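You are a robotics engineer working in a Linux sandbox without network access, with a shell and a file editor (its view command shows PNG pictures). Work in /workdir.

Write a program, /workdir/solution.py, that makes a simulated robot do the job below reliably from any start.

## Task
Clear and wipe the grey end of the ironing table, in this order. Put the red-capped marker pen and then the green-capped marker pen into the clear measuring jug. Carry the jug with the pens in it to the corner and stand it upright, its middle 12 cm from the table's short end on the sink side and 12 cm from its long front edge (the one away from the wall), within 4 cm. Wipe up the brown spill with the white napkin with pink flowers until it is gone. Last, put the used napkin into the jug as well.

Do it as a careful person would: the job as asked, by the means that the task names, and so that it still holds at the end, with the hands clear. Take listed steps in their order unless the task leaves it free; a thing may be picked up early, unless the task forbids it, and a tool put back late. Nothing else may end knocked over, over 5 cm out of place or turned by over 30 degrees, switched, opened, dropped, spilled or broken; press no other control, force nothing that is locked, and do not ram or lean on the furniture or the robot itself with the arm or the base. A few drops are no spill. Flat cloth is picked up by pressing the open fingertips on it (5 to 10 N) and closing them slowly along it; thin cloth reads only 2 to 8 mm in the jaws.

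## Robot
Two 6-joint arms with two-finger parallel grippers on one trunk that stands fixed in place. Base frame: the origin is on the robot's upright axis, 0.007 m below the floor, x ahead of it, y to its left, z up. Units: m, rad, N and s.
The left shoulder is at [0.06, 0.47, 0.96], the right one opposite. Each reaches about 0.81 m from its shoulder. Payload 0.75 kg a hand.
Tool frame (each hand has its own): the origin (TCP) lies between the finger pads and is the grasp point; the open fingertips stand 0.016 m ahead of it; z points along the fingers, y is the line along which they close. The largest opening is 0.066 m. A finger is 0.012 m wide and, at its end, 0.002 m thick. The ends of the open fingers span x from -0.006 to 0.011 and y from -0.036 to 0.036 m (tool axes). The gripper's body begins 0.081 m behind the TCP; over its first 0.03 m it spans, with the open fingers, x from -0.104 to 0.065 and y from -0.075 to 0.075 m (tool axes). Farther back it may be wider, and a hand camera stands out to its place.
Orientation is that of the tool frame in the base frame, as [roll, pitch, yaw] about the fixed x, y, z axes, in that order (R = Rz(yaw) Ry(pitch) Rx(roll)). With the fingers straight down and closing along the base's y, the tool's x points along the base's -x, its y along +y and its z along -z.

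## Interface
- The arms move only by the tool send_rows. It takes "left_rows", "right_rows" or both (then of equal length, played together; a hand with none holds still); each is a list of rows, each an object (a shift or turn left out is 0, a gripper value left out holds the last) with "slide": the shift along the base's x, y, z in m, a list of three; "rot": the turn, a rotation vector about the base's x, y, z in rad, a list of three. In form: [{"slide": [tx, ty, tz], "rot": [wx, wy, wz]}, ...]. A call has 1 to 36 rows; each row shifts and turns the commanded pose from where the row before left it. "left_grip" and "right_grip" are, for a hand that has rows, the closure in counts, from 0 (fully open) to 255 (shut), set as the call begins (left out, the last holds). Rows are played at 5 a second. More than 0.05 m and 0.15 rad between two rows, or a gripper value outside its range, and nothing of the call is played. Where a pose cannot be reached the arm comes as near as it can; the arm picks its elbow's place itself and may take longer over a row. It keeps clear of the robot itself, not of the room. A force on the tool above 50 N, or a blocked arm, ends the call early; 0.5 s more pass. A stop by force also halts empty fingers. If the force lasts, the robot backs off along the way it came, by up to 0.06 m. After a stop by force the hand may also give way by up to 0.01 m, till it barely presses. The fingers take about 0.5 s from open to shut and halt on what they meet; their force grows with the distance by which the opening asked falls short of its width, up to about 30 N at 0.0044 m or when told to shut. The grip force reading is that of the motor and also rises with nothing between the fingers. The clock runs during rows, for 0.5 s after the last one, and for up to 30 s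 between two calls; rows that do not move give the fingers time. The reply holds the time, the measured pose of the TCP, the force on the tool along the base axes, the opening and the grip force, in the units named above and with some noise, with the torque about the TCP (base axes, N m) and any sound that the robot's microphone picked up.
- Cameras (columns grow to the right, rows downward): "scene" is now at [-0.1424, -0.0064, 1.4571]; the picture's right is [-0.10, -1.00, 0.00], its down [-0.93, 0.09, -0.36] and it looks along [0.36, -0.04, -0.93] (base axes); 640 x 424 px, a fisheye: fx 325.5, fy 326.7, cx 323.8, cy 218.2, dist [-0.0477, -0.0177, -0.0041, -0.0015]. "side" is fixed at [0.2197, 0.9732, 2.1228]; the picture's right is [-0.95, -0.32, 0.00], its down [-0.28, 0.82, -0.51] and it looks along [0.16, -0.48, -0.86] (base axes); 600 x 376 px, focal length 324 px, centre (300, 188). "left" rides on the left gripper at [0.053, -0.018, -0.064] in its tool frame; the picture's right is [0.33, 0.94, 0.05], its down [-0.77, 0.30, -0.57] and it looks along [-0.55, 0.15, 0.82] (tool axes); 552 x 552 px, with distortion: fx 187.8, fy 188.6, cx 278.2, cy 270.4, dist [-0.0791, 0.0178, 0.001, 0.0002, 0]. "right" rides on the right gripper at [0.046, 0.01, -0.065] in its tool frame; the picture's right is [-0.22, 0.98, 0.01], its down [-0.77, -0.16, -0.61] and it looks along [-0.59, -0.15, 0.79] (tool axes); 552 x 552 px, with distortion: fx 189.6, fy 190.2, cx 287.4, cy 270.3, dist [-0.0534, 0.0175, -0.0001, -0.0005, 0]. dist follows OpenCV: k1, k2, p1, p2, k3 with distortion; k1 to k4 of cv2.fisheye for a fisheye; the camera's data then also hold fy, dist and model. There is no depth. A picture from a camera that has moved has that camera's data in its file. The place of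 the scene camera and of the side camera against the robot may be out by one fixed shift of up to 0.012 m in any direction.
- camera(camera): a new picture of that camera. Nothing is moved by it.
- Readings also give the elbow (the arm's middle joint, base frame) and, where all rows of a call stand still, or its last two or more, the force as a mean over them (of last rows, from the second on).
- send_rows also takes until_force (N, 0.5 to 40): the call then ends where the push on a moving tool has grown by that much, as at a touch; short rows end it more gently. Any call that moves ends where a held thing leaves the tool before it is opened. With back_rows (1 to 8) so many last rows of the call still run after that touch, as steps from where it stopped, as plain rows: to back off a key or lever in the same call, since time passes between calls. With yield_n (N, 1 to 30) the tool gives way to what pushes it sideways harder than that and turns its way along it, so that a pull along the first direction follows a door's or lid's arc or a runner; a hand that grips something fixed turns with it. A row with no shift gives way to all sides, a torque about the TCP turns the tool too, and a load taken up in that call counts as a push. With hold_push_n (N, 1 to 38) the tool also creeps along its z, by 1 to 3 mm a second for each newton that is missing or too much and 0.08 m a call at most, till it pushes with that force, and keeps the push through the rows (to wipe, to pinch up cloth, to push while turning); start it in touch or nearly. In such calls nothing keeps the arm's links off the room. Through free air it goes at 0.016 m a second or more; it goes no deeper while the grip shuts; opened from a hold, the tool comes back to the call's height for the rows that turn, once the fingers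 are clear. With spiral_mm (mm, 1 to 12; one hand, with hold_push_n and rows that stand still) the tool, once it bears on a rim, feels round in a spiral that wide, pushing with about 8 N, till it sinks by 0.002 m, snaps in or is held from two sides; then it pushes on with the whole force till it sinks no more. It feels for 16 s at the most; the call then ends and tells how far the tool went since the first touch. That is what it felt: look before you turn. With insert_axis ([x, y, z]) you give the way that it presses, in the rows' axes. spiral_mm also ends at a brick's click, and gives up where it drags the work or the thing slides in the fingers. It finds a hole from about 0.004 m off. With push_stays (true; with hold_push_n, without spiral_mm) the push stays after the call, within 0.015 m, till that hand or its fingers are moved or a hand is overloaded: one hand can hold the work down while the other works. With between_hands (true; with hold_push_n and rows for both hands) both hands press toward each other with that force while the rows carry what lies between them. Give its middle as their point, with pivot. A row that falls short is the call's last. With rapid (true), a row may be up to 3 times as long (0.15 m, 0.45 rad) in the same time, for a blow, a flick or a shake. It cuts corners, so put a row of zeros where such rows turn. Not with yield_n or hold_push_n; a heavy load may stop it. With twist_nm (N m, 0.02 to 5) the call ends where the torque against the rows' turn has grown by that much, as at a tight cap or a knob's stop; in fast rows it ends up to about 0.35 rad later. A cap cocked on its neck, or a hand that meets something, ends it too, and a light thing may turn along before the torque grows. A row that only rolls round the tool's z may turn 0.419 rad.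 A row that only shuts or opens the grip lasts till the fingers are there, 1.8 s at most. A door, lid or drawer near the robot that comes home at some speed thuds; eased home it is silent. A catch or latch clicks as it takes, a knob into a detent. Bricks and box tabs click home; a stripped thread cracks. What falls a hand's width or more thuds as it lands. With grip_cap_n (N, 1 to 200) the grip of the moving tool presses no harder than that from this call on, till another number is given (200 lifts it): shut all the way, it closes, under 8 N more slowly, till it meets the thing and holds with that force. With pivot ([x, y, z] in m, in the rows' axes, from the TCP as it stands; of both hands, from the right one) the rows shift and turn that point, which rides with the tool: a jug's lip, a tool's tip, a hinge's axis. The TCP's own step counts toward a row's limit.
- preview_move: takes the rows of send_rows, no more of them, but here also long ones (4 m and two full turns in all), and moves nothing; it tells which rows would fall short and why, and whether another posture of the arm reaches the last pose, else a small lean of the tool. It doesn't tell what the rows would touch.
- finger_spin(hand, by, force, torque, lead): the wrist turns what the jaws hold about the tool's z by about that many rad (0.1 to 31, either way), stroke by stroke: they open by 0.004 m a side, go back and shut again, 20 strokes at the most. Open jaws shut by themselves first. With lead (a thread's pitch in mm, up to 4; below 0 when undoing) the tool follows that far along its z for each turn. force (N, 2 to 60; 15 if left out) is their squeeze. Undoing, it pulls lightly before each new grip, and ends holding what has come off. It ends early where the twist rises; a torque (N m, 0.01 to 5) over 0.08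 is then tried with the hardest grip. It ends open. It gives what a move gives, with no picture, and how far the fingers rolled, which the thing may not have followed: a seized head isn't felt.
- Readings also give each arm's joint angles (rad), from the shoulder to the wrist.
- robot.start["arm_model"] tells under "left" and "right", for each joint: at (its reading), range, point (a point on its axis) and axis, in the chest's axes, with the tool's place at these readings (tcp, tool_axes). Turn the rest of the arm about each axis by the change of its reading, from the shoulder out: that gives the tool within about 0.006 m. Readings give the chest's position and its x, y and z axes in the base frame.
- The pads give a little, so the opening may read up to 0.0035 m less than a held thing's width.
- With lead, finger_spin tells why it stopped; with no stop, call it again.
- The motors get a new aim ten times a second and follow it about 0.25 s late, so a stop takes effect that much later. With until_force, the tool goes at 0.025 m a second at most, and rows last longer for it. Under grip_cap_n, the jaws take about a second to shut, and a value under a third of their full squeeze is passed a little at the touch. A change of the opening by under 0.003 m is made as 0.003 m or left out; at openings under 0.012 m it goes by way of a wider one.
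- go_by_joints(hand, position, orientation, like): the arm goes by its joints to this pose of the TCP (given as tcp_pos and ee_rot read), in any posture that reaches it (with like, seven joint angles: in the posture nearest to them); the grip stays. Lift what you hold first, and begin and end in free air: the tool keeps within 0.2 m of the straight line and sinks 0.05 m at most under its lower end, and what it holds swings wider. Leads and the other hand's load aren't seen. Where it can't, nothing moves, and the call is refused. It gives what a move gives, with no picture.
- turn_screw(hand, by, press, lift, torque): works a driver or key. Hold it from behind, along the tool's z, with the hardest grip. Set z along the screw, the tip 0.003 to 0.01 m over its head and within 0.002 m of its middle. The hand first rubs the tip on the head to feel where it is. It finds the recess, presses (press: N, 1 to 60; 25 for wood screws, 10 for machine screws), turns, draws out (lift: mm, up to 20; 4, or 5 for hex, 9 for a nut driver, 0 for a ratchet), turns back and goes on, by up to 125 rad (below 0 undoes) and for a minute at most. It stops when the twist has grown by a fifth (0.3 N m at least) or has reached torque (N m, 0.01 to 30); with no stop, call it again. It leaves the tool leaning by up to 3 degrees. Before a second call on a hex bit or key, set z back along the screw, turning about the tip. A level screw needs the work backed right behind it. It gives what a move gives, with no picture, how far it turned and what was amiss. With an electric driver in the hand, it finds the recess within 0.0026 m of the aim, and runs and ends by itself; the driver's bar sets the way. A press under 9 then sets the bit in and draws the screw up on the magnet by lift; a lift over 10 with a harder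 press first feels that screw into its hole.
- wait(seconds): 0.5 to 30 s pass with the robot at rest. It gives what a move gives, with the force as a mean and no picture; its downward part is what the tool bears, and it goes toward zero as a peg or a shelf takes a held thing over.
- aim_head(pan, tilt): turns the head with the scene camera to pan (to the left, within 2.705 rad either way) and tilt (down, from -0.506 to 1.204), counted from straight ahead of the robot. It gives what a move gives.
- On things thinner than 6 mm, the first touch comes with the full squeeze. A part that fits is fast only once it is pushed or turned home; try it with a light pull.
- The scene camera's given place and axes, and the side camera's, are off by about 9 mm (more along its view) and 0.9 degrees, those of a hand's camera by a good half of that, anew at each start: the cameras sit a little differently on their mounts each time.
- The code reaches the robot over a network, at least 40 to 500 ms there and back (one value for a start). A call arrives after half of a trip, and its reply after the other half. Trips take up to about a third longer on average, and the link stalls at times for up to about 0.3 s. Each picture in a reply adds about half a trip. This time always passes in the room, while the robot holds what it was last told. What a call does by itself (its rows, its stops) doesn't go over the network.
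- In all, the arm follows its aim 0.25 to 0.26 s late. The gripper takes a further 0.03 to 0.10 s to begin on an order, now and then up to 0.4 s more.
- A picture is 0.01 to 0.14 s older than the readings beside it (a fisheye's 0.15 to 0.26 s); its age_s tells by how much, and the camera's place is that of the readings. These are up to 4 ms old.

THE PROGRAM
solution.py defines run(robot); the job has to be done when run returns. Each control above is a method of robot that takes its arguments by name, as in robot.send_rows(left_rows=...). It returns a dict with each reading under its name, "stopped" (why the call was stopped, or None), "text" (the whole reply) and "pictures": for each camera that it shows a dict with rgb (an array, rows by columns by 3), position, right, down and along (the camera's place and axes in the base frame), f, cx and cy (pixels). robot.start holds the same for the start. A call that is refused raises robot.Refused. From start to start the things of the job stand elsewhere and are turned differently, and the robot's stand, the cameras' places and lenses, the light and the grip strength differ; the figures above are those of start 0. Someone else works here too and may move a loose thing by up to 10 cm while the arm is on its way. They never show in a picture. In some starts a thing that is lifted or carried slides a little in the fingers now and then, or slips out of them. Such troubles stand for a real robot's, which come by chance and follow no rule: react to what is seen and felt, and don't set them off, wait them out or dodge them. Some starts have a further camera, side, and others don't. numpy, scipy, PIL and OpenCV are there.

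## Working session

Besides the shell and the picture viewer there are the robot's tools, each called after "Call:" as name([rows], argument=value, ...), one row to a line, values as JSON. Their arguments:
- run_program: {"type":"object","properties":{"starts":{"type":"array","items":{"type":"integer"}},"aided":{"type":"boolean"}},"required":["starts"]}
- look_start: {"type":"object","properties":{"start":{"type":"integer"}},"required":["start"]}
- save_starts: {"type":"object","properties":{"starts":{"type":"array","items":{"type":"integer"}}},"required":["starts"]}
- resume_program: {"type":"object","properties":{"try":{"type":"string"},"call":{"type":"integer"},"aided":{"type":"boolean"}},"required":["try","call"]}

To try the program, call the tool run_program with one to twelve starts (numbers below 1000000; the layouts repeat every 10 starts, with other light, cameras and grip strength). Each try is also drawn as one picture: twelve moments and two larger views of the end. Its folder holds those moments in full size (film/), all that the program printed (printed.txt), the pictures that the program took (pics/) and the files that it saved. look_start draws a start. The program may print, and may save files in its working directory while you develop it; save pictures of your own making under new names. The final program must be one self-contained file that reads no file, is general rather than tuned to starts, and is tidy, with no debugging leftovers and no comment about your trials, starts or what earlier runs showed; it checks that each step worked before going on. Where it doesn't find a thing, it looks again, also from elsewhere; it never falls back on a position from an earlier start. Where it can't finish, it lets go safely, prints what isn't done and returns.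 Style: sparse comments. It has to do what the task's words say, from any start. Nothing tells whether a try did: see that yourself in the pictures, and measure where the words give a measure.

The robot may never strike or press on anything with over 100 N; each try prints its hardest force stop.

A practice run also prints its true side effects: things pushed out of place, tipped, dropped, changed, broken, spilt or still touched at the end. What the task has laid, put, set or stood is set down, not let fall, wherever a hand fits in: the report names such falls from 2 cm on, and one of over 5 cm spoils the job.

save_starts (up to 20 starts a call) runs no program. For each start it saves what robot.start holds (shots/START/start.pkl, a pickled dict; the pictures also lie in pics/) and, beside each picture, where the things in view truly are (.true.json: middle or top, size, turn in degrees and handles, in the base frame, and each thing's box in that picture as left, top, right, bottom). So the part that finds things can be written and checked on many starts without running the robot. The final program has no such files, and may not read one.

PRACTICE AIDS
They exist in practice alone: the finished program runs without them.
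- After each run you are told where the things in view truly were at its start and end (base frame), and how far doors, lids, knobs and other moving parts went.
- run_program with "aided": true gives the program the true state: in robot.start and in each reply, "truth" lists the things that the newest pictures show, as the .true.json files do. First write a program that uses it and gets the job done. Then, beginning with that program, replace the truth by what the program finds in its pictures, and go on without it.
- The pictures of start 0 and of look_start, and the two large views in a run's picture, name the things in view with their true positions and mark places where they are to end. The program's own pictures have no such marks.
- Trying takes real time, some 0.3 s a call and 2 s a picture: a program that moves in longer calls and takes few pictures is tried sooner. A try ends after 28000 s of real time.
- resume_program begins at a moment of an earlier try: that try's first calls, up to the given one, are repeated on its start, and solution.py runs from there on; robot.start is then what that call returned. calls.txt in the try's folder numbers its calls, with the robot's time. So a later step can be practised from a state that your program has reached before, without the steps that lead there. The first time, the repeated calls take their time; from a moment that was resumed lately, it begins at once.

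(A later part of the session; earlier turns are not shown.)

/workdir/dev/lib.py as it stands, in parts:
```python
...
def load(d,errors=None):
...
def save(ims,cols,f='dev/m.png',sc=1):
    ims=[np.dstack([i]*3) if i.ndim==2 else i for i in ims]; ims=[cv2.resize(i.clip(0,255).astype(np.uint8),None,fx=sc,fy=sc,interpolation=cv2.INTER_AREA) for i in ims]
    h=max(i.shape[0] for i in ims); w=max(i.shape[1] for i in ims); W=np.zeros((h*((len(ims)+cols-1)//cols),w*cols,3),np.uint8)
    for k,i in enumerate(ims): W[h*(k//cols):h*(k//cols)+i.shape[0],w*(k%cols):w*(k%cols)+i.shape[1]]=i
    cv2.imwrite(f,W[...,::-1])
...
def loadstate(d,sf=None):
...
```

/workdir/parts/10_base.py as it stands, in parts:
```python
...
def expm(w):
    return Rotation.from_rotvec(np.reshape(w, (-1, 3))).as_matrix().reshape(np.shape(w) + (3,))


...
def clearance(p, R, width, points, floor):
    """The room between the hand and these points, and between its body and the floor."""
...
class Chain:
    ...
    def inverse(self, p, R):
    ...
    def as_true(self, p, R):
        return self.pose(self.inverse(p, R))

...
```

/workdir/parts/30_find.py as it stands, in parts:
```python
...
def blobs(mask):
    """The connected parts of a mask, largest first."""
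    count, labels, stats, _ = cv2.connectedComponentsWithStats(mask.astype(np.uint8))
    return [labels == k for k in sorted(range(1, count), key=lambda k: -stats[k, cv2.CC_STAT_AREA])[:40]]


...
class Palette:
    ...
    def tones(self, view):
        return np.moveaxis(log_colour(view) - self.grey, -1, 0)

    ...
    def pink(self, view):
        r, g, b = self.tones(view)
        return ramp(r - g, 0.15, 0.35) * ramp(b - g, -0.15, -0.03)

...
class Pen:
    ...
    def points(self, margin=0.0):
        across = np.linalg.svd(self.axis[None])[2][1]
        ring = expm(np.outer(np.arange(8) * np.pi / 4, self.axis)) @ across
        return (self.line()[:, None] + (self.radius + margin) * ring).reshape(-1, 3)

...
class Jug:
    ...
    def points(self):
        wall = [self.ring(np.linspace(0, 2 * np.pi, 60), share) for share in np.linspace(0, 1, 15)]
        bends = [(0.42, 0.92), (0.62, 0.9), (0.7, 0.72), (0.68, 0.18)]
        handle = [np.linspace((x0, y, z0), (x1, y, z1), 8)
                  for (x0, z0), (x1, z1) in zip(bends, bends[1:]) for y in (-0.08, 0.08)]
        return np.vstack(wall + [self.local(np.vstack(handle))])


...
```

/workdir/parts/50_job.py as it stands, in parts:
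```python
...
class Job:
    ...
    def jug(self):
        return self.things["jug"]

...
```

```bash
cd /workdir && cat dev/lib.py dev/show.py dev/log.py dev/mock.py; ls runs/012_start2 runs/012_start2/film; cat runs/012_start2/printed.txt
```

```text
import glob,pickle,json,sys,time,os
for _f in sorted(glob.glob('/workdir/parts/*.py')): exec(compile(open(_f).read(),_f,'exec'))
np.set_printoptions(precision=3,suppress=True,linewidth=200)
def dbg(*a): print(*a)
def load(d,errors=None):
    log=pickle.load(open(d+'/log.pkl','rb')); ch=Chain(log[0][-1]); V=[]; S=[]
    if errors is not None: ch.errors=errors
    for i,e in enumerate(log):
        o=e[-1]
        if 'left_tcp_pos' in o: rp=(np.array(o['left_tcp_pos']),Rotation.from_euler('xyz',o['left_ee_rot']).as_matrix()); w=o['left_gripper_width']
        if i and 'left' in o['pictures']: V.append(HandView(o['pictures']['left'],ch,rp,w)); V[-1].i=i; V[-1].truth=o.get('truth')
        if i and 'scene' in o['pictures']: S.append(View(o['pictures']['scene'])); S[-1].i=i
    return log,ch,V,S
def truth(st):
    T={}
    for f in glob.glob(f'/workdir/shots/{st%10}/pics/*.true.json'):
        for t in json.load(open(f))['things']:
            t.pop('box',None)
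            if t not in T.setdefault(t['name'],[]): T[t['name']].append(t)
    return T
def stno(d): return int(d.rstrip('/').split('start')[-1].split('_')[0])
def save(ims,cols,f='dev/m.png',sc=1):
    ims=[np.dstack([i]*3) if i.ndim==2 else i for i in ims]; ims=[cv2.resize(i.clip(0,255).astype(np.uint8),None,fx=sc,fy=sc,interpolation=cv2.INTER_AREA) for i in ims]
    h=max(i.shape[0] for i in ims); w=max(i.shape[1] for i in ims); W=np.zeros((h*((len(ims)+cols-1)//cols),w*cols,3),np.uint8)
    for k,i in enumerate(ims): W[h*(k//cols):h*(k//cols)+i.shape[0],w*(k%cols):w*(k%cols)+i.shape[1]]=i
    cv2.imwrite(f,W[...,::-1])
def showerr(e): return f'{np.degrees(e[:9]).round(2)} {(e[9:]*1e3).round(1)}'
def loadcal(d,n=12):
    f=d+'/cal.pkl'
    if not os.path.exists(f):
        log,ch,V,S=load(d); T=truth(stno(d)); c=at_height(ch.shoulder+0.62*heading(ch.azimuth(np.array(T['flowered napkin'][0]['centre']))),T['grey table corner'][0]['top'][2])
        M=calibrate(ch,V[:n],c); pickle.dump((ch.errors,M,c),open(f,'wb'))
    e,M,c=pickle.load(open(f,'rb')); log,ch,V,S=load(d,e); z,M=level(ch,V,M,c); return log,ch,V,S,M,at_height(c,z)
D5=[f'runs/005_start{i}' for i in (10,1,2,3,4,5,6,7,8,9)]
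def loadfound(d):
    e,lean,tb,grey,pens,jug,nap,sp=pickle.load(open(d+'/found.pkl','rb')); log,ch,V,S=load(d,e); ch.lean=lean
    for v in V: v.settle()
    return log,ch,V,S,tb,grey,pens,jug,nap,sp
def loadstate(d,sf=None):
    d='/workdir/runs/'+d; sf=sf or sorted(glob.glob(d+'/state*.pkl'),key=lambda f:int(f.split('state')[-1][:-4]))[-1]
    s,e,lean,aim,C,st=pickle.load(open(sf,'rb'))
    def un(v):
        if isinstance(v,dict): return {k:un(x) for k,x in v.items()}
        if isinstance(v,tuple) and len(v)==3 and isinstance(v[0],str) and v[0]=='@': return globals()[v[1]](**v[2])
        return v
    import types; J=types.SimpleNamespace(**un(s)); J.chain=ch=Chain(st); ch.errors,ch.lean=e,lean; J.planner=Planner(ch,J.table,C); J.V={}; J.S={}
    J.log=log=pickle.load(open(d+'/log.pkl','rb'))
    for i,e in enumerate(log):
        o=e[-1]
        if 'left_tcp_pos' in o: rp=(np.array(o['left_tcp_pos']),Rotation.from_euler('xyz',o['left_ee_rot']).as_matrix()); w=o['left_gripper_width']
        if i and 'left' in o['pictures']: J.V[i]=HandView(o['pictures']['left'],ch,rp,w)
        if i and 'scene' in o['pictures']: J.S[i]=View(o['pictures']['scene'])
    return J
"""show.py run n [cols] [size]: last n pictures (or a:b), scene ones cropped to the table's end"""
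import sys,glob,cv2,numpy as np
fs=[f for f in sorted(glob.glob(f'/workdir/runs/{sys.argv[1]}/pics/*.png')) if 'side' not in f]
a=sys.argv[2]; fs=eval(f'fs[{a}]') if ':' in a else [fs[int(i)] for i in a.split(',')] if ',' in a else fs[-int(a):]
cols=int(sys.argv[3]) if len(sys.argv)>3 else 4; n=int(sys.argv[4]) if len(sys.argv)>4 else 300; ims=[]
for f in fs:
    im=cv2.imread(f)
    if 'scene' in f: im=im[130:310,220:400]
    im=cv2.resize(im,(n,n),interpolation=cv2.INTER_AREA if len(im)>n else cv2.INTER_CUBIC); cv2.putText(im,f.split('/')[-1][:3],(2,12),0,.45,(0,255,255)); ims.append(im)
ims+=[0*ims[0]]*(-len(ims)%cols); cv2.imwrite('/workdir/dev/m.png',np.vstack([np.hstack(ims[i:i+cols]) for i in range(0,len(ims),cols)]))
"""log.py run [from to] [all]: compact event log"""
import sys,re
a,b=(int(sys.argv[2]),int(sys.argv[3])) if len(sys.argv)>3 else (27,9999); out=[]; last=None
for l in open(f'/workdir/runs/{sys.argv[1]}/dbg.txt'):
    m=re.match(r'\[(\d+)\]\s*(.*)',l)
    if not m: out.append(l.strip()); continue
    i,t=int(m[1]),m[2].replace('np.float64','').replace('np.float32','')
    if not a<=i<=b or t.startswith(('plan','STATE','NAP','clutter')): continue
    r=re.search(r' t (\S+) .* w (\S+) (\S+)\s*(.*)',t)
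    if r and 'all' not in sys.argv:
        if r[4].strip(): t=f'!! w{r[2]} '+r[4][:110]
        elif "'left_grip': 255" in t: t=f'shut {r[2]}'
        else: continue
    j=re.match(r'jug \[(.*?)\] Jug\(foot=array\(\[(.*?), (.*?),.*yaw=\((.*?)\)\) (\S+) (\S+) (\S+)',t)
    if j: t=f'jug q{max(map(float,j[1].split())):.2f} ({float(j[2]):.3f} {float(j[3]):.3f} {float(j[4]):.1f}) r{float(j[5]):.2f}'
    else: t=re.sub(r'(\.\d{3})\d+',r'\1',t)
    t=re.sub(r'\s+',' ',t).replace('STEP ','\nSTEP ')
    out.append((f'[{i}] ' if i!=last else '')+t); last=i
print('; '.join(out))
"""mock.py run_dir : smoke-test solution.py with an ideal arm that starts at the end of that run's log"""
import sys,pickle,runpy,os,numpy as np
from scipy.spatial.transform import Rotation as Ro
log=pickle.load(open(sys.argv[1]+'/log.pkl','rb')); 
if len(sys.argv)>2: log=log[:int(sys.argv[2])+1]
last=[e[-1] for e in log if 'left_tcp_pos' in e[-1]][-1]; pics={}
for e in pickle.load(open('/workdir/runs/005_start7/log.pkl','rb'))[:1]+log: pics.update(e[-1]['pictures'])
class M:
    class Refused(Exception): pass
    def __init__(s): s.start=dict(last); s.o=dict(last)
    def wait(s,**k): return dict(s.o)
    aim_head=wait
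    def camera(s,camera): return {'pictures':pics,'text':''}
    def send_rows(s,left_rows,left_grip=None,**k):
        p=np.array(s.o['left_tcp_pos']); R=Ro.from_euler('xyz',s.o['left_ee_rot']); assert 0<len(left_rows)<=36
        for r in left_rows:
            assert np.linalg.norm(r['slide'])<=.05 and np.linalg.norm(r['rot'])<=.15,r
            p=p+r['slide']; R=Ro.from_rotvec(r['rot'])*R
        s.o.update(left_tcp_pos=p.round(4).tolist(),left_ee_rot=R.as_euler('xyz').tolist())
        if left_grip is not None: s.o['left_gripper_width']=max(.002,.066*(1-left_grip/255))
        return dict(s.o)
os.makedirs('/tmp/mock',exist_ok=True); os.chdir('/tmp/mock'); runpy.run_path('/workdir/solution.py')['run'](M()); print('mock ok')
runs/012_start2:
calls.txt
dbg.txt
film
film.png
log.pkl
pics
printed.txt
solution.py
state121.pkl
state178.pkl
state191.pkl
state204.pkl
state216.pkl
state229.pkl
state243.pkl
state26.pkl
state54.pkl
state84.pkl

runs/012_start2/film:
00_0s.png
01_20s.png
02_71s.png
03_112s.png
04_144s.png
05_186s.png
06_232s.png
07_290s.png
08_352s.png
09_441s.png
10_498s.png
11_573s.png
Stopped: the jug was not found. Not done: putting the napkin into the jug.
```

```bash
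cd /workdir && OMP_NUM_THREADS=1 python dev/log.py 012_start2 150 400 2>&1 | cut -c1-260 | head -120
```

```text
[156] touch -2.399 8.565; [164] cloth pinch 0.008 0.687 -0.4 0.7 0.003; [166] napkin in place 0.904 0.656; [172] touch -2.039 5.726; [177] shut 0.001; [178] strokes -1.2 0.6 -0.4 0.018 56 56 0.018; [184] touch 4.402 10.402; [191] drops 155 hidden 0.210; stroke
STEP putting the napkin into the jug; [245] jug q0.28 (0.437 0.699 2.7) r0.21; stuffing 0.03 0.0 0.0; [260] jug q0.23 (0.534 0.703 2.4) r0.10; [270] jug q0.26 (0.349 1.242 5.6) r0.14; [280] jug q0.24 (0.346 1.238 4.6) r0.11; [290] jug q0.26 (0.348 1.241 5.6) r
```

```bash
cd /workdir && ls runs/012_start2/pics/*.png | grep -v side | cat -n | tail -48 | awk '{print $1-1, $2}' | sed 's#runs/012_start2/pics/##' | tr '\n' ' '; python dev/show.py 012_start2 44:68 6 260
```

```text
39 141_left.png 40 143_left.png 41 146_left.png 42 151_left.png 43 154_left.png 44 156_left.png 45 172_left.png 46 175_left.png 47 177_left.png 48 191_left.png 49 193_left.png 50 196_left.png 51 219_scene.png 52 221_left.png 53 223_left.png 54 233_scene.png 55 235_left.png 56 237_left.png 57 246_scene.png 58 248_left.png 59 250_left.png 60 260_scene.png 61 262_left.png 62 264_left.png 63 275_scene.png 64 277_left.png 65 279_left.png 66 281_left.png 67 283_scene.png 68 286_scene.png 69 292_scene.png 70 294_left.png 71 296_left.png 72 298_left.png 73 300_left.png 74 302_left.png 75 304_left.png 76 306_left.png 77 309_left.png 78 311_left.png 79 313_left.png 80 315_left.png 81 317_left.png 82 319_left.png 83 321_left.png 84 323_left.png 85 326_left.png 86 328_left.png 
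```

View /workdir/dev/m.png

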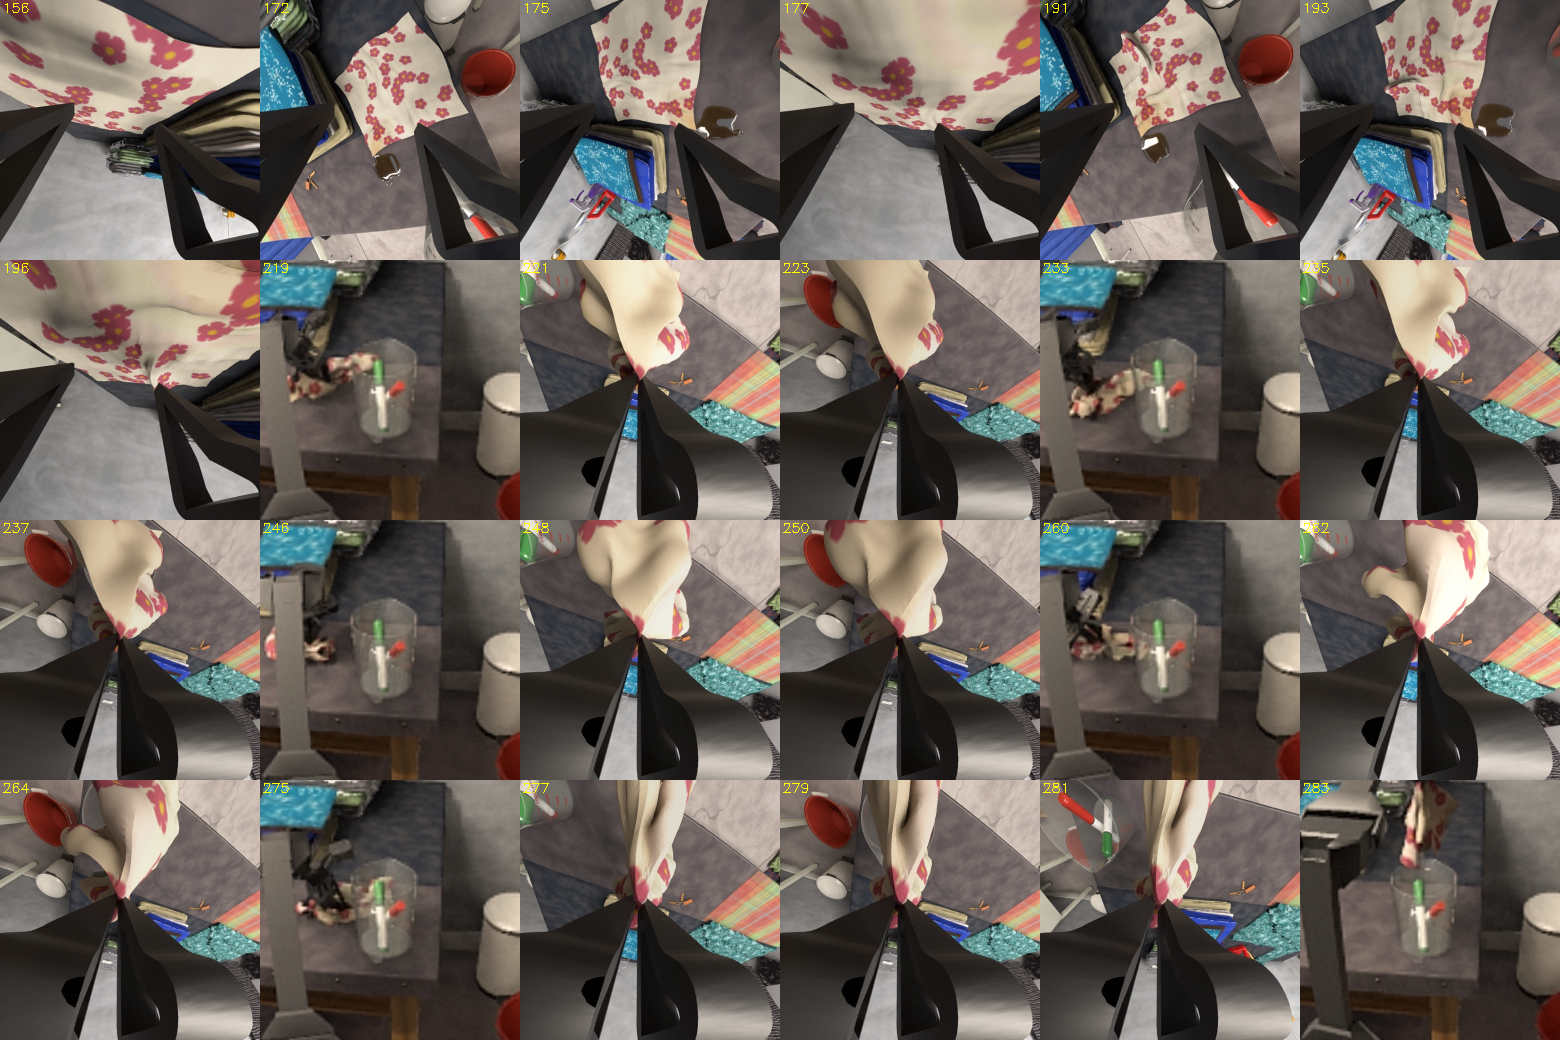

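```bash
cd /workdir && python dev/show.py 012_start2 67:73 3 420
```

```text
(no output)
```

View /workdir/dev/m.png

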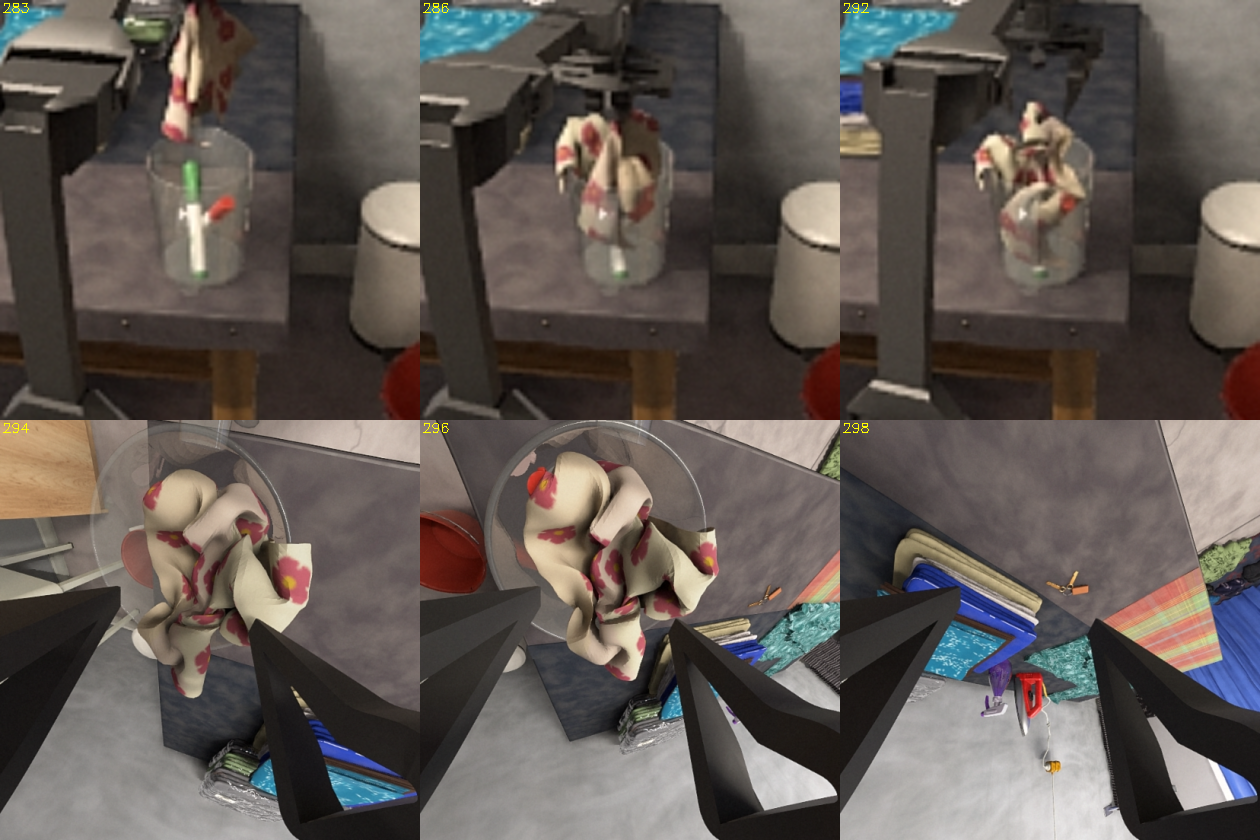

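```bash
cd /workdir && cat > dev/t12.py <<'E'
exec(open('/workdir/dev/lib.py').read())
ims=[]
for r in ('012_start0','012_start1','012_start9'):
    J=loadstate(r)
    ks=[k for k,v in J.V.items() if v.width<0.014 and k>100]
    print(r,ks,[round(J.V[k].width,4) for k in ks])
    ims+=[J.V[k].rgb for k in ks[:8]]
save(ims,6,sc=.42)
E
OMP_NUM_THREADS=1 python dev/t12.py; for s in 0 1 2 9; do python dev/log.py 012_start$s | sed -n '/STEP wiping/,$p'; done
```

```text
012_start0 [166, 168, 170] [0.002, 0.002, 0.002]
012_start1 [162, 164, 166] [0.0018, 0.0018, 0.0018]
012_start9 [200, 202, 216, 218, 231, 233, 245, 247, 250, 252, 263, 265] [0.011, 0.011, 0.011, 0.011, 0.011, 0.011, 0.011, 0.011, 0.011, 0.011, 0.0112, 0.0112]
STEP wiping up the spill; [134] cloth pinch 0.02 0.709 0.0 0.7 0.001; [136] napkin in place 0.835 0.986; [144] touch -2.95 6.488; [149] shut 0.004; [150] strokes -1.2 0.6 1.6 0.027 52 52 0.019; [159] touch 5.609 15.609; [168] drops 0 hidden 0.0; 
STEP putting the napkin into the jug; [170] jug q0.31 (0.546 0.680 1.1) r0.17; stuffing 0.03 0.0 0.0; [185] jug q0.56 (0.528 0.604 5.5) r0.74
STEP wiping up the spill; [130] cloth pinch 0.003 0.661 0.0 0.5 0.001; [132] napkin in place 0.935 0.575; [139] touch -3.438 8.676; [144] shut 0.003; [145] strokes -1.2 0.6 1.6 0.021 52 52 0.020; [155] touch -0.194 13.805; [164] drops 0 hidden 0.0; 
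STEP putting the napkin into the jug; [166] jug q0.29 (0.455 0.510 2.1) r0.19; stuffing 0.03 0.0 0.0; [181] jug q0.19 (0.325 0.704 3.3) r0.11; [191] jug q0.66 (0.368 0.654 5.3) r0.77; [195] jug q0.20 (0.325 0.704 4.8) r0.12; [205] jug q0.67 (0.368 0.654 5.3) r0.79; [209] jug q0.19 (0.325 0.702 1.8) r0.19; [219] jug q0.67 (0.368 0.654 5.3) r0.78; [223] jug q0.20 (0.434 0.672 0.5) r0.13
STEP wiping up the spill; [128] cloth pinch 0.104 0.711 0.0 0.7 0.001; [130] napkin in place 0.958 0.736; [139] touch -2.803 8.713; [140] !! w0.065 ['the left forearm leant on something, up to 11 N']; [141] !! w0.066 ['the left forearm leant on something, up to 6 N']; [142] !! w0.065 ['the left forearm leant on something, up to 4 N']; [147] cloth pinch 0.041 0.697 -0.4 0.7 0.001; [149] napkin in place 0.866 0.704; [156] touch -2.399 8.565; [164] cloth pinch 0.008 0.687 -0.4 0.7 0.003; [166] napkin in place 0.904 0.656; [172] touch -2.039 5.726; [177] shut 0.001; [178] strokes -1.2 0.6 -0.4 0.018 56 56 0.018; [184] touch 4.402 10.402; [191] drops 155 hidden 0.210; strokes -1.6 0.45 -0.8 0.007 46 46 0.014; [197] touch 0.727 6.727; [204] drops 22 hidden 0.13; strokes 0.4 0.15 0.0 0.002 19 19 0.006; [210] touch 4.319 10.319; [216] drops 126 hidden 0.294; strokes -0.8 0.6 -1.6 0.011 56 56 0.017; [222] touch 3.863 9.863; [229] drops 71 hidden 0.313; strokes -1.2 0.6 0.0 0.025 38 38 0.020; [236] touch -1.765 8.234; [243] drops 0 hidden 0.0; 
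STEP putting the napkin into the jug; [245] jug q0.28 (0.437 0.699 2.7) r0.21; stuffing 0.03 0.0 0.0; [260] jug q0.23 (0.534 0.703 2.4) r0.10; [270] jug q0.26 (0.349 1.242 5.6) r0.14; [280] jug q0.24 (0.346 1.238 4.6) r0.11; [290] jug q0.26 (0.348 1.241 5.6) r0.15
STEP wiping up the spill; [172] cloth pinch 0.022 0.699 0.0 0.7 0.001; [174] napkin in place 0.952 0.586; [180] touch -3.142 12.423; [185] shut 0.011; [186] strokes -1.2 0.6 -0.4 0.009 52 52 0.017; [195] touch 2.830 20.830; [202] drops 0 hidden 0.336; strokes -1.2 0.6 -0.4 0.009 52 52 0.017; [211] touch 0.083 18.083; [218] drops 4 hidden 0.302; strokes -1.2 0.6 -0.4 0.009 52 52 0.017; [226] touch 0.151 14.151; [233] drops 0 hidden 0.723; strokes -1.2 0.6 -0.4 0.009 52 52 0.017; [240] touch 2.447 12.447; [247] drops 8 hidden 0.710; strokes -1.6 0.6 -0.4 0.008 16 16 0.008; [248] !! w0.011 ['left hand out of reach, approached as far as the arm can: row 9 (row 9: joint 5 at its end (1 is at the shou; [252] drops 16 hidden 0.576; strokes -1.2 0.6 -0.4 0.008 21 21 0.009; [259] touch -1.386 8.613; [265] drops 16 hidden 0.405; [275] touch 2.425 8.425
```

View /workdir/dev/m.png

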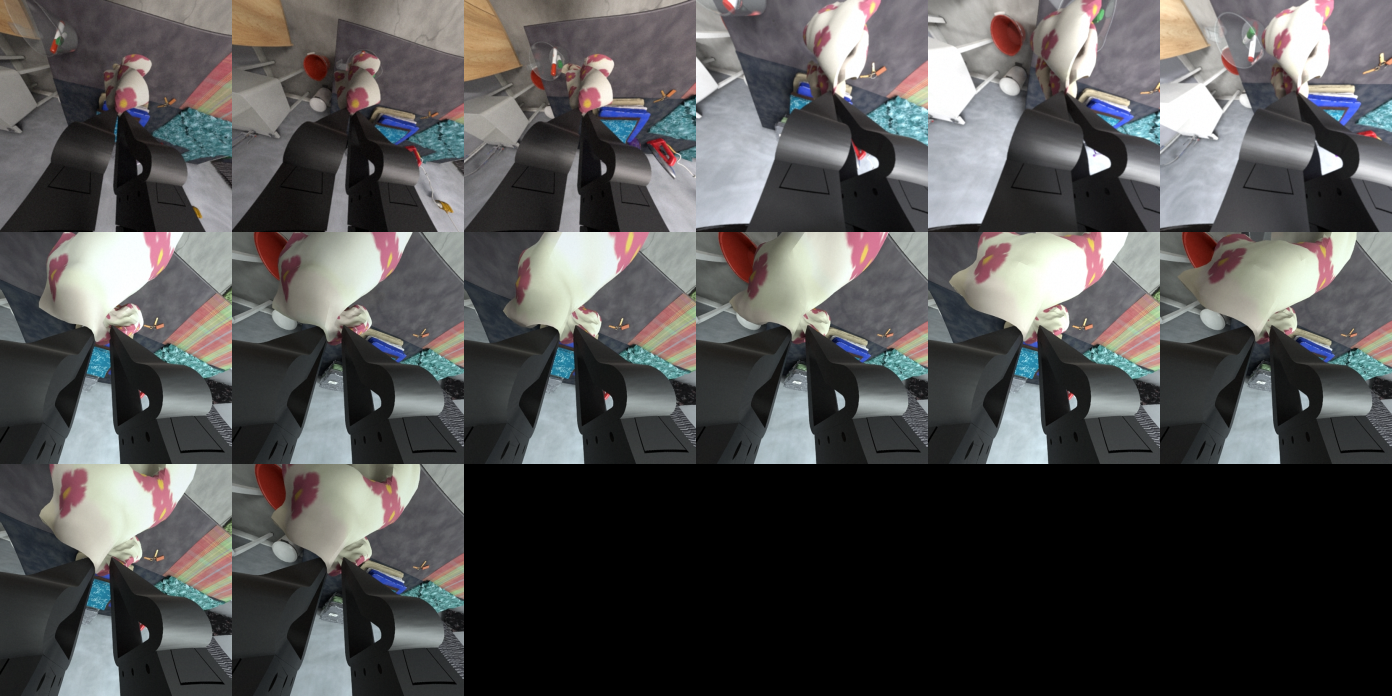

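```bash
cd /workdir && cat > dev/t13.py <<'E'
exec(open('/workdir/dev/lib.py').read())
J=loadstate('012_start2','/workdir/runs/012_start2/state121.pkl'); ch=J.chain; jug=J.things['jug']
print(ch.shoulder,ch.upper,ch.fore,ch.hand,ch.kink,jug,J.table); print(J.log[0][-1]['arm_model']['left'])
for i in list(range(136,144))+[156,157,158,172]:
    o=J.log[i][-1]
    if 'left_tcp_pos' not in o: continue
    p,R=ch.as_true(np.array(o['left_tcp_pos']),Rotation.from_euler('xyz',o['left_ee_rot']).as_matrix()); w=p-ch.hand*R[:,2]; e=np.array(o['left_elbow'])
    P=jug.points(); seg=lambda a,b: cdist(np.linspace(a,b,50),P).min()
    print(i,p,'w',w,'e',e,'d hand %.3f fore %.3f upper %.3f'%(seg(p,w),seg(w,e),seg(e,ch.shoulder)),'clr %.3f'%clearance(p,R,.066,P,0),o['left_force'],o['left_joint angles'] if i==140 else '')
    if i==140: L=(P-p)@R; k=cdist(np.linspace(p,w,50),P).min(0).argmin(); print('  nearest in tool',L[k])
E
OMP_NUM_THREADS=1 python dev/t13.py; python - <<'E'
import cv2,numpy as np
a=[cv2.imread(f'/workdir/runs/012_start2/film/{n}.png') for n in ('06_232s','07_290s')]
print(a[0].shape); cv2.imwrite('/workdir/dev/m.png',np.hstack(a))
E
```

```text
[0.06 0.47 0.96] 0.3059000163452104 0.30002561557307067 0.19981106075490415 0.19597634899754057 Jug(foot=array([0.435, 0.707, 0.81 ]), height=np.float64(0.16266536108915597), yaw=np.float64(3.7717204886105153)) Table(corner=array([0.427, 0.533, 0.81 ]), to_sink=array([ 0.657, -0.754,  0.   ]), to_wall=array([0.754, 0.657, 0.   ]))
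{'at': [-0.05829, -0.19565, 0.0, 1.42873, -0.0014, 1.91916, -0.06056], 'range': [[-3.05433, 3.05433], [-1.81514, 1.22173], [0.0, 0.0], [0.03491, 3.10669], [-3.05433, 3.05433], [-1.8326, 2.19911], [-3.05433, 3.05433]], 'point': [[0.06, 0.47, -0.0481], [0.06, 0.47, 0.0], [0.06, 0.47, 0.0], [0.0601, 0.47, 0.3059], [0.2485, 0.481, 0.3721], [0.3427, 0.4865, 0.4053], [0.3416, 0.4866, 0.3005]], 'axis': [[0.0, 0.0, -1.0], [-0.0583, 0.9983, 0.0], [0.0, 0.0, 0.0], [-0.0583, 0.9983, 0.0], [-0.9419, -0.055, -0.3314], [-0.0588, 0.9983, 0.0013], [0.0106, -0.0006, 0.9999]], 'slides': [False, False, False, False, False, False, False], 'tcp': [0.3406, 0.4866, 0.2055], 'tool_axes': [[-1.0, 0.001, 0.0098], [0.001, 1.0, 0.0006], [-0.0098, 0.0006, -1.0]]}
136 [0.597 0.942 0.828] w [0.499 0.855 0.979] e [0.279 0.663 1.051] d hand 0.093 fore 0.035 upper 0.117 clr 0.012 [-13.0, -11.1, 6.3] 
137 [0.598 0.943 0.828] w [0.499 0.855 0.978] e [0.28  0.663 1.051] d hand 0.093 fore 0.035 upper 0.116 clr 0.011 [-0.9, -0.7, 7.5] 
138 [0.599 0.944 0.828] w [0.499 0.855 0.976] e [0.28  0.663 1.05 ] d hand 0.093 fore 0.034 upper 0.115 clr 0.010 [-1.2, -2.6, 8.2] 
139 [0.6   0.944 0.827] w [0.499 0.855 0.975] e [0.28  0.663 1.049] d hand 0.093 fore 0.033 upper 0.114 clr 0.009 [-2.4, -3.1, 9.6] 
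140 [0.547 0.898 0.828] w [0.445 0.807 0.974] e [0.251 0.638 1.13 ] d hand 0.035 fore 0.025 upper 0.198 clr -0.027 [17.6, 15.4, 6.0] [-0.721, 0.785, 0.0, 1.314, -0.065, 0.255, 0.007]
  nearest in tool [ 0.02  -0.023 -0.217]
141 [0.546 0.898 0.828] w [0.444 0.807 0.974] e [0.251 0.638 1.13 ] d hand 0.034 fore 0.025 upper 0.198 clr -0.027 [16.4, 15.4, 7.3] 
142 [0.54  0.892 0.829] w [0.443 0.806 0.981] e [0.248 0.636 1.135] d hand 0.035 fore 0.029 upper 0.203 clr -0.026 [12.0, 11.1, -3.9] 
143 [0.54  0.892 0.829] w [0.443 0.807 0.981] e [0.248 0.636 1.135] d hand 0.035 fore 0.029 upper 0.203 clr -0.026 [11.3, 10.3, -2.8] 
156 [0.612 0.903 0.828] w [0.485 0.868 0.978] e [0.272 0.669 1.054] d hand 0.102 fore 0.043 upper 0.124 clr 0.030 [-2.3, -1.6, 11.0] 
157 [0.592 0.886 0.828] w [0.463 0.85  0.976] e [0.261 0.659 1.092] d hand 0.079 fore 0.045 upper 0.161 clr 0.013 [18.0, 18.2, 7.8] 
158 [0.592 0.886 0.828] w [0.463 0.849 0.976] e [0.261 0.659 1.092] d hand 0.079 fore 0.045 upper 0.161 clr 0.013 [18.0, 17.6, 7.6] 
172 [0.602 0.895 0.828] w [0.477 0.86  0.98 ] e [0.268 0.664 1.073] d hand 0.092 fore 0.047 upper 0.141 clr 0.022 [1.3, 2.6, 8.8] 
(400, 640, 3)
```

View /workdir/dev/m.png

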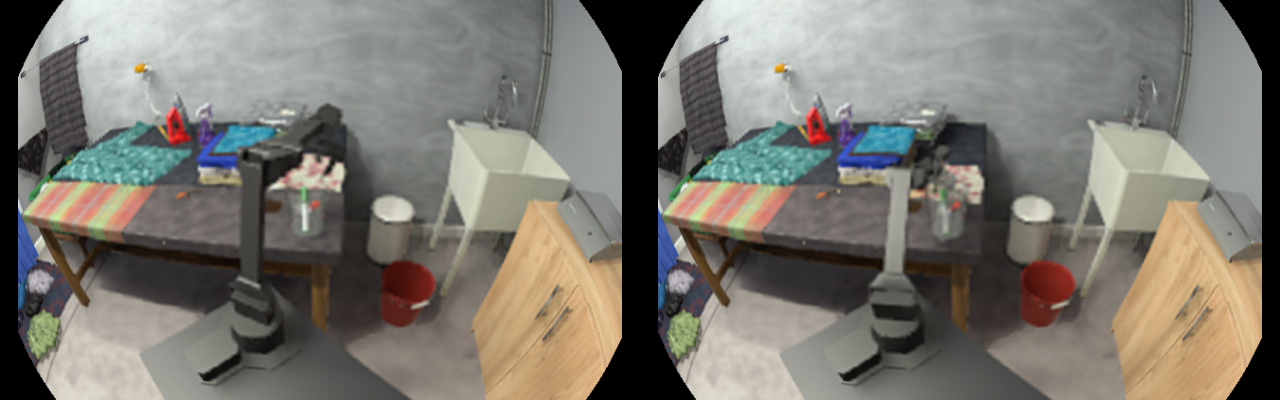

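```bash
cd /workdir && cat > dev/t12.py <<'E'
exec(open('/workdir/dev/lib.py').read())
ims=[]
for r,ks in (('012_start0',(183,185)),('012_start1',(179,181))):
    J=loadstate(r)
    ss=sorted(J.S)[-3:]
    ims+=[cv2.resize(J.S[k].rgb[100:300,210:410],(552,552),interpolation=cv2.INTER_CUBIC) for k in ss]+[J.V[k].rgb for k in ks]
save(ims,5,sc=.55)
E
OMP_NUM_THREADS=1 python dev/t12.py
```

```text
(no output)
```

View /workdir/dev/m.png

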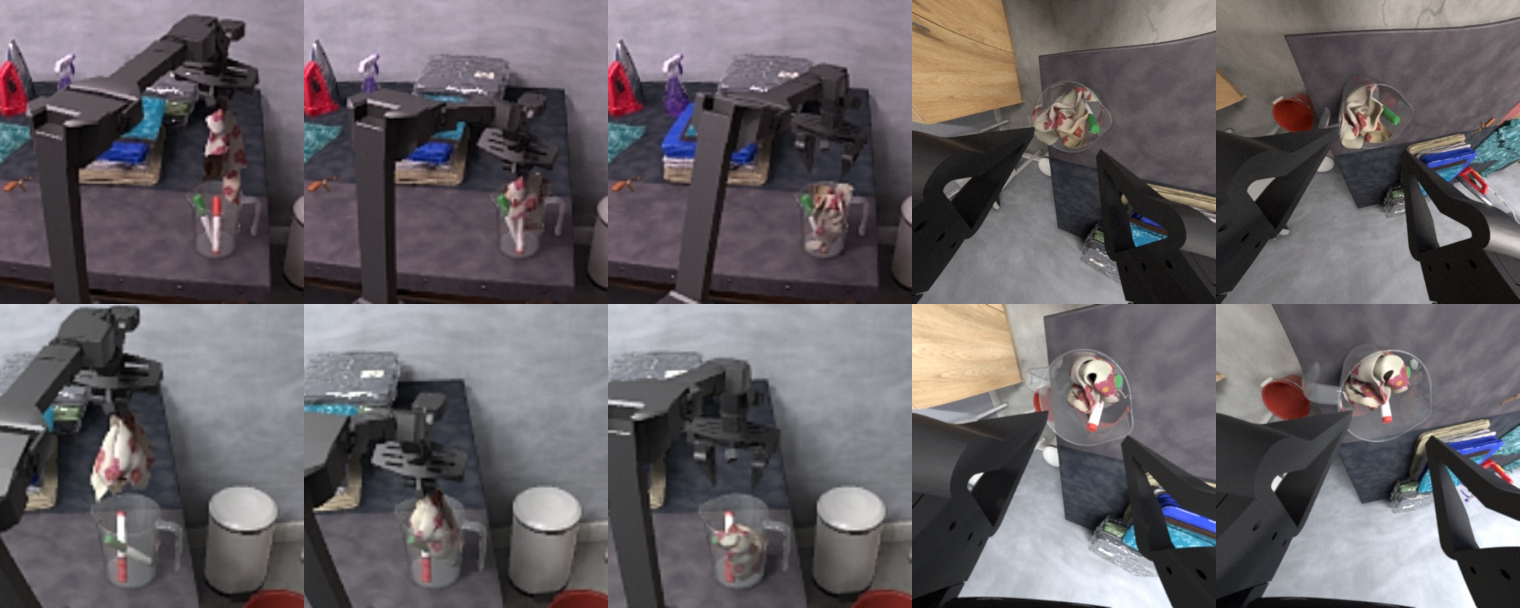

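```bash
cd /workdir && grep -E '^\[(18[6-9]|19[0-9])\]' runs/012_start9/dbg.txt | cut -c1-150; grep -E '^\[248\]' runs/012_start9/dbg.txt | cut -c1-700; grep -E '^\[(14[6-9]|15[0-9])\]' runs/012_start1/dbg.txt | cut -c1-150
```

```text
[186]     5 [-0.001 -0.     0.06 ]  t 303.2 [0.5716, 0.9292, 0.8586] F [-0.1, -0.2, -8.2] w 0.0112 24.5  
[186]    strokes -1.2 0.6 -0.4 0.0095 52 52 0.0175
[186] STATE saved
[187]     25 [-0.284 -0.003  0.153]  t 311.7 [0.2911, 0.9323, 1.0521] F [-1.3, 1.6, 4.4] w 0.0112 24.5  
[188]     10 [ 0.003 -0.001 -0.184]  t 314.3 [0.2954, 0.9313, 0.8704] F [0.8, 4.8, 7.6] w 0.0112 25.1  
[189]     1 [ 0.     0.    -0.004]  t 315.1 [0.2961, 0.9311, 0.8671] F [-0.2, 4.3, 7.9] w 0.0112 24.8  
[190]     1 [ 0.     0.    -0.004]  t 315.9 [0.2963, 0.9316, 0.8625] F [0.3, 5.3, 6.7] w 0.0112 24.7  
[191]     1 [ 0.     0.    -0.004]  t 316.7 [0.2963, 0.9313, 0.8601] F [0.3, 5.0, 6.8] w 0.0112 25.3  
[192]     1 [ 0.     0.    -0.004]  t 317.5 [0.2969, 0.9314, 0.858] F [-0.1, 5.1, 7.6] w 0.0112 25.3  
[193]     1 [ 0.     0.    -0.004]  t 318.3 [0.298, 0.9316, 0.8564] F [-0.3, 4.1, 11.4] w 0.0113 25.0  
[194]     1 [ 0.     0.    -0.004]  t 319.1 [0.2986, 0.9319, 0.8534] F [0.0, 4.9, 11.6] w 0.0113 24.9  
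[195]     1 [ 0.     0.    -0.004]  t 320.0 [0.2991, 0.932, 0.8523] F [0.3, 4.0, 13.7] w 0.0113 25.1  
[195] touch 2.8302 20.8302
[196]     36 [ 0.026 -0.06  -0.   ]  t 327.7 [0.3325, 0.8614, 0.8483] F [-2.6, -19.7, 11.7] w 0.011 25.1  
[197]     16 [-0.002 -0.016  0.   ]  t 331.6 [0.3344, 0.8453, 0.8485] F [1.8, -18.0, 13.4] w 0.011 25.0  
[198]    NAP [0.328, 0.867, 0.843] [[0.196, 0.813, 0.832], [0.263, 0.885, 0.828], [0.43, 0.879, 0.839], [0.387, 0.911, 0.828]] 0.883 0.27
[199]     21 [-0.15   0.03   0.355]  t 336.5 [0.1743, 0.8915, 1.1836] F [-0.7, -6.4, -11.6] w 0.011 24.8  
[248]     20 [-0.096  0.129 -0.142]  t 444.9 [0.3289, 0.7717, 1.1943] F [2.3, 3.1, 7.7] w 0.0112 25.2  ['left hand out of reach, approached as far as the arm can: row 9 (row 9: joint 5 at its end (1 is at the shoulder); short by 0.007 m and 0.052 rad)']
[146]     36 [-0.266 -0.015  0.276]  t 299.4 [0.2912, 0.8942, 1.0711] F [3.8, 14.3, 0.9] w 0.002 32.7  
[147]     36 [ 0.002 -0.002 -0.107]  t 307.4 [0.2885, 0.8874, 0.9755] F [1.6, 7.5, 3.6] w 0.002 32.9  
[148]     10 [ 0.    -0.    -0.027]  t 310.2 [0.2877, 0.8868, 0.9543] F [-0.3, 2.1, 5.8] w 0.002 33.1  
[149]     10 [ 0.004 -0.002 -0.185]  t 313.0 [0.2917, 0.8841, 0.7729] F [-0.1, 3.3, 6.9] w 0.002 32.9  
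[150]     1 [ 0.    -0.    -0.004]  t 314.0 [0.2927, 0.8842, 0.7709] F [-1.3, -1.3, 9.6] w 0.002 32.9  
[151]     1 [ 0.    -0.    -0.004]  t 315.0 [0.2931, 0.8841, 0.7689] F [-1.9, -2.6, 12.4] w 0.002 33.1  
[152]     1 [ 0.    -0.    -0.004]  t 316.1 [0.2938, 0.8844, 0.7674] F [-4.2, -6.2, 15.6] w 0.002 33.3  
[153]     1 [ 0.    -0.    -0.004]  t 317.1 [0.2939, 0.885, 0.7658] F [-4.6, -7.6, 18.1] w 0.002 32.9  
[154]     1 [ 0.    -0.    -0.004]  t 318.1 [0.2941, 0.8866, 0.7624] F [-5.2, -10.7, 18.8] w 0.0025 32.7  
[155]     1 [ 0.    -0.    -0.004]  t 319.1 [0.2944, 0.8869, 0.7619] F [-7.0, -13.0, 22.0] w 0.0025 33.1  
[155] touch -0.1946 13.8054
[156]     36 [ 0.031 -0.06   0.001]  t 327.1 [0.3344, 0.8199, 0.7599] F [-0.5, -16.9, 19.5] w 0.0018 33.2  
[157]     16 [-0.002 -0.017  0.   ]  t 331.1 [0.335, 0.8037, 0.7604] F [1.4, -13.0, 18.5] w 0.0018 32.4  
[158]    NAP [0.351, 0.804, 0.757] [[0.442, 0.756, 0.756], [0.312, 0.887, 0.748], [0.255, 0.805, 0.757], [0.401, 0.789, 0.746]] 0.779 0.28
[159]     36 [0.002 0.001 0.259]  t 339.6 [0.3235, 0.8106, 0.9884] F [0.3, 0.6, -8.1] w 0.0018 32.3  
```

```bash
cd /workdir && cat > dev/t13.py <<'E'
exec(open('/workdir/dev/lib.py').read())
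J=loadstate('012_start9'); ch=J.chain
s=pickle.load(open('runs/012_start9/state247.pkl','rb')); p,R=s[3]
print(ch.inverse(p,R),ch.errors[:6])
for r in J.log[248][1]['left_rows']:
    p=p+r['slide']; R=expm(r['rot'])@R; print(p,ch.inverse(p,R))
print(J.log[248][2]['text'][:900]); 
for r in ('012_start0','012_start1','012_start2','012_start9'):
    log=pickle.load(open(f'runs/{r}/log.pkl','rb')); Q=np.array([e[-1]['left_joint angles'] for e in log if 'left_joint angles' in e[-1]]); print(Q.min(0),Q.max(0))
E
OMP_NUM_THREADS=1 python dev/t13.py
```

```text
[-0.599  0.309  0.711 -0.099  2.017  0.321] [-0.     0.003 -0.002  0.039 -0.048  0.003]
[0.394 0.718 1.193] [-0.606  0.304  0.694 -0.079  2.054  0.333]
[0.385 0.725 1.192] [-0.658  0.305  0.692 -0.019  2.071  0.203]
[0.376 0.732 1.191] [-0.711  0.306  0.692  0.041  2.087  0.073]
[0.367 0.739 1.191] [-0.764  0.308  0.694  0.102  2.1   -0.056]
[0.357 0.746 1.19 ] [-0.817  0.309  0.699  0.163  2.11  -0.185]
[0.348 0.753 1.189] [-0.871  0.31   0.706  0.224  2.119 -0.313]
[0.339 0.76  1.189] [-0.924  0.312  0.715  0.285  2.125 -0.443]
[0.33  0.767 1.188] [-0.977  0.314  0.726  0.345  2.129 -0.572]
[0.321 0.774 1.187] [-1.029  0.316  0.739  0.405  2.131 -0.702]
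[0.312 0.781 1.186] [-1.081  0.318  0.753  0.464  2.131 -0.834]
[0.303 0.788 1.185] [-1.132  0.321  0.769  0.522  2.129 -0.966]
[0.293 0.795 1.185] [-1.182  0.324  0.787  0.579  2.126 -1.1  ]
[0.284 0.802 1.184] [-1.231  0.327  0.805  0.635  2.121 -1.235]
[0.288 0.811 1.161] [-1.231  0.333  0.882  0.613  2.065 -1.288]
[0.291 0.819 1.137] [-1.23   0.349  0.94   0.594  2.015 -1.334]
[0.294 0.827 1.114] [-1.228  0.373  0.983  0.578  1.969 -1.374]
[0.297 0.836 1.091] [-1.226  0.405  1.012  0.563  1.929 -1.41 ]
[0.301 0.844 1.068] [-1.223  0.442  1.03   0.548  1.893 -1.443]
[0.304 0.853 1.045] [-1.22   0.486  1.036  0.534  1.862 -1.472]
[0.304 0.853 1.045] [-1.22   0.486  1.036  0.534  1.862 -1.472]
time: 444.9
left_tcp_pos: [0.3289, 0.7717, 1.1943]
left_ee_rot: [-2.859, 0.178, -2.928]
left_force: [2.3, 3.1, 7.7]
left_wrist_torque: [-0.03, 0.12, 0.05]
left_gripper_width: 0.0112
left_grasp_force: 25.2
left_joint angles: [-1.0, 0.37, 0.0, 0.621, 0.401, 2.194, -0.583]
left_elbow: [0.1481, 0.6081, 1.2178]
left hand out of reach, approached as far as the arm can: row 9 (row 9: joint 5 at its end (1 is at the shoulder); short by 0.007 m and 0.052 rad)
right_tcp_pos: [0.3005, -0.4696, 1.1571]
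right_ee_rot: [3.14, -0.011, -3.138]
right_force: [0.1, -0.6, -1.8]
right_wrist_torque: [-0.06, -0.18, -0.02]
right_gripper_width: 0.0661
right_grasp_force: 0.1
right_joint angles: [0.0, -0.335, 0.0, 1.588, 0.002, 1.901, -0.002]
right_elbow: [0.0168, -0.47, 1.2631]
left joints allow a turn about the tool's z of: [2.443, -3.491]
chest position: [0.0001, -0.0, 0.96]
chest axes: [[1.0, 0.0, 0.0], [0.0, 1
[-1.168 -0.274  0.     0.672 -1.114  0.565 -2.997] [0.379 1.169 0.    1.988 1.23  1.897 2.868]
[-1.449 -0.607  0.     0.665 -0.6    0.583 -2.512] [0.478 1.134 0.    2.262 0.88  2.155 2.993]
[-1.419 -0.222  0.     0.632 -0.555  0.253 -2.843] [-0.058  1.086  0.     1.904  1.016  1.943  2.798]
[-1.513 -0.518  0.     0.48  -0.81   0.616 -2.489] [0.492 0.979 0.    2.147 0.97  2.194 2.562]
```

```bash
cd /workdir && cat > dev/t12.py <<'E'
exec(open('/workdir/dev/lib.py').read())
ims=[]
for r,ks in (('012_start0',(166,170,185)),('012_start1',(162,166,181)),('012_start2',(189,204,216,245,260)),('012_start9',(200,233,247,265))):
    J=loadstate(r); P=J.palette
    for k in ks:
        v=J.V[k]; r_,g,b=P.tones(v)
        pale=cv2.morphologyEx(((r_>0.4)|(g-b>0.09)|(P.pink(v)>0.5)).astype(np.uint8),cv2.MORPH_OPEN,np.ones((5,5)))
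        im=v.rgb.copy(); m=np.zeros_like(pale)
        for bl in blobs(pale):
            if bl.sum()>3000: m|=cv2.dilate(bl.astype(np.uint8),np.ones((9,9)))
        im[m>0]=im[m>0]*(.5,.5,.5)+(0,0,120); ims.append(im)
save(ims,5,sc=.55)
E
OMP_NUM_THREADS=1 python dev/t12.py
```

```text
(no output)
```

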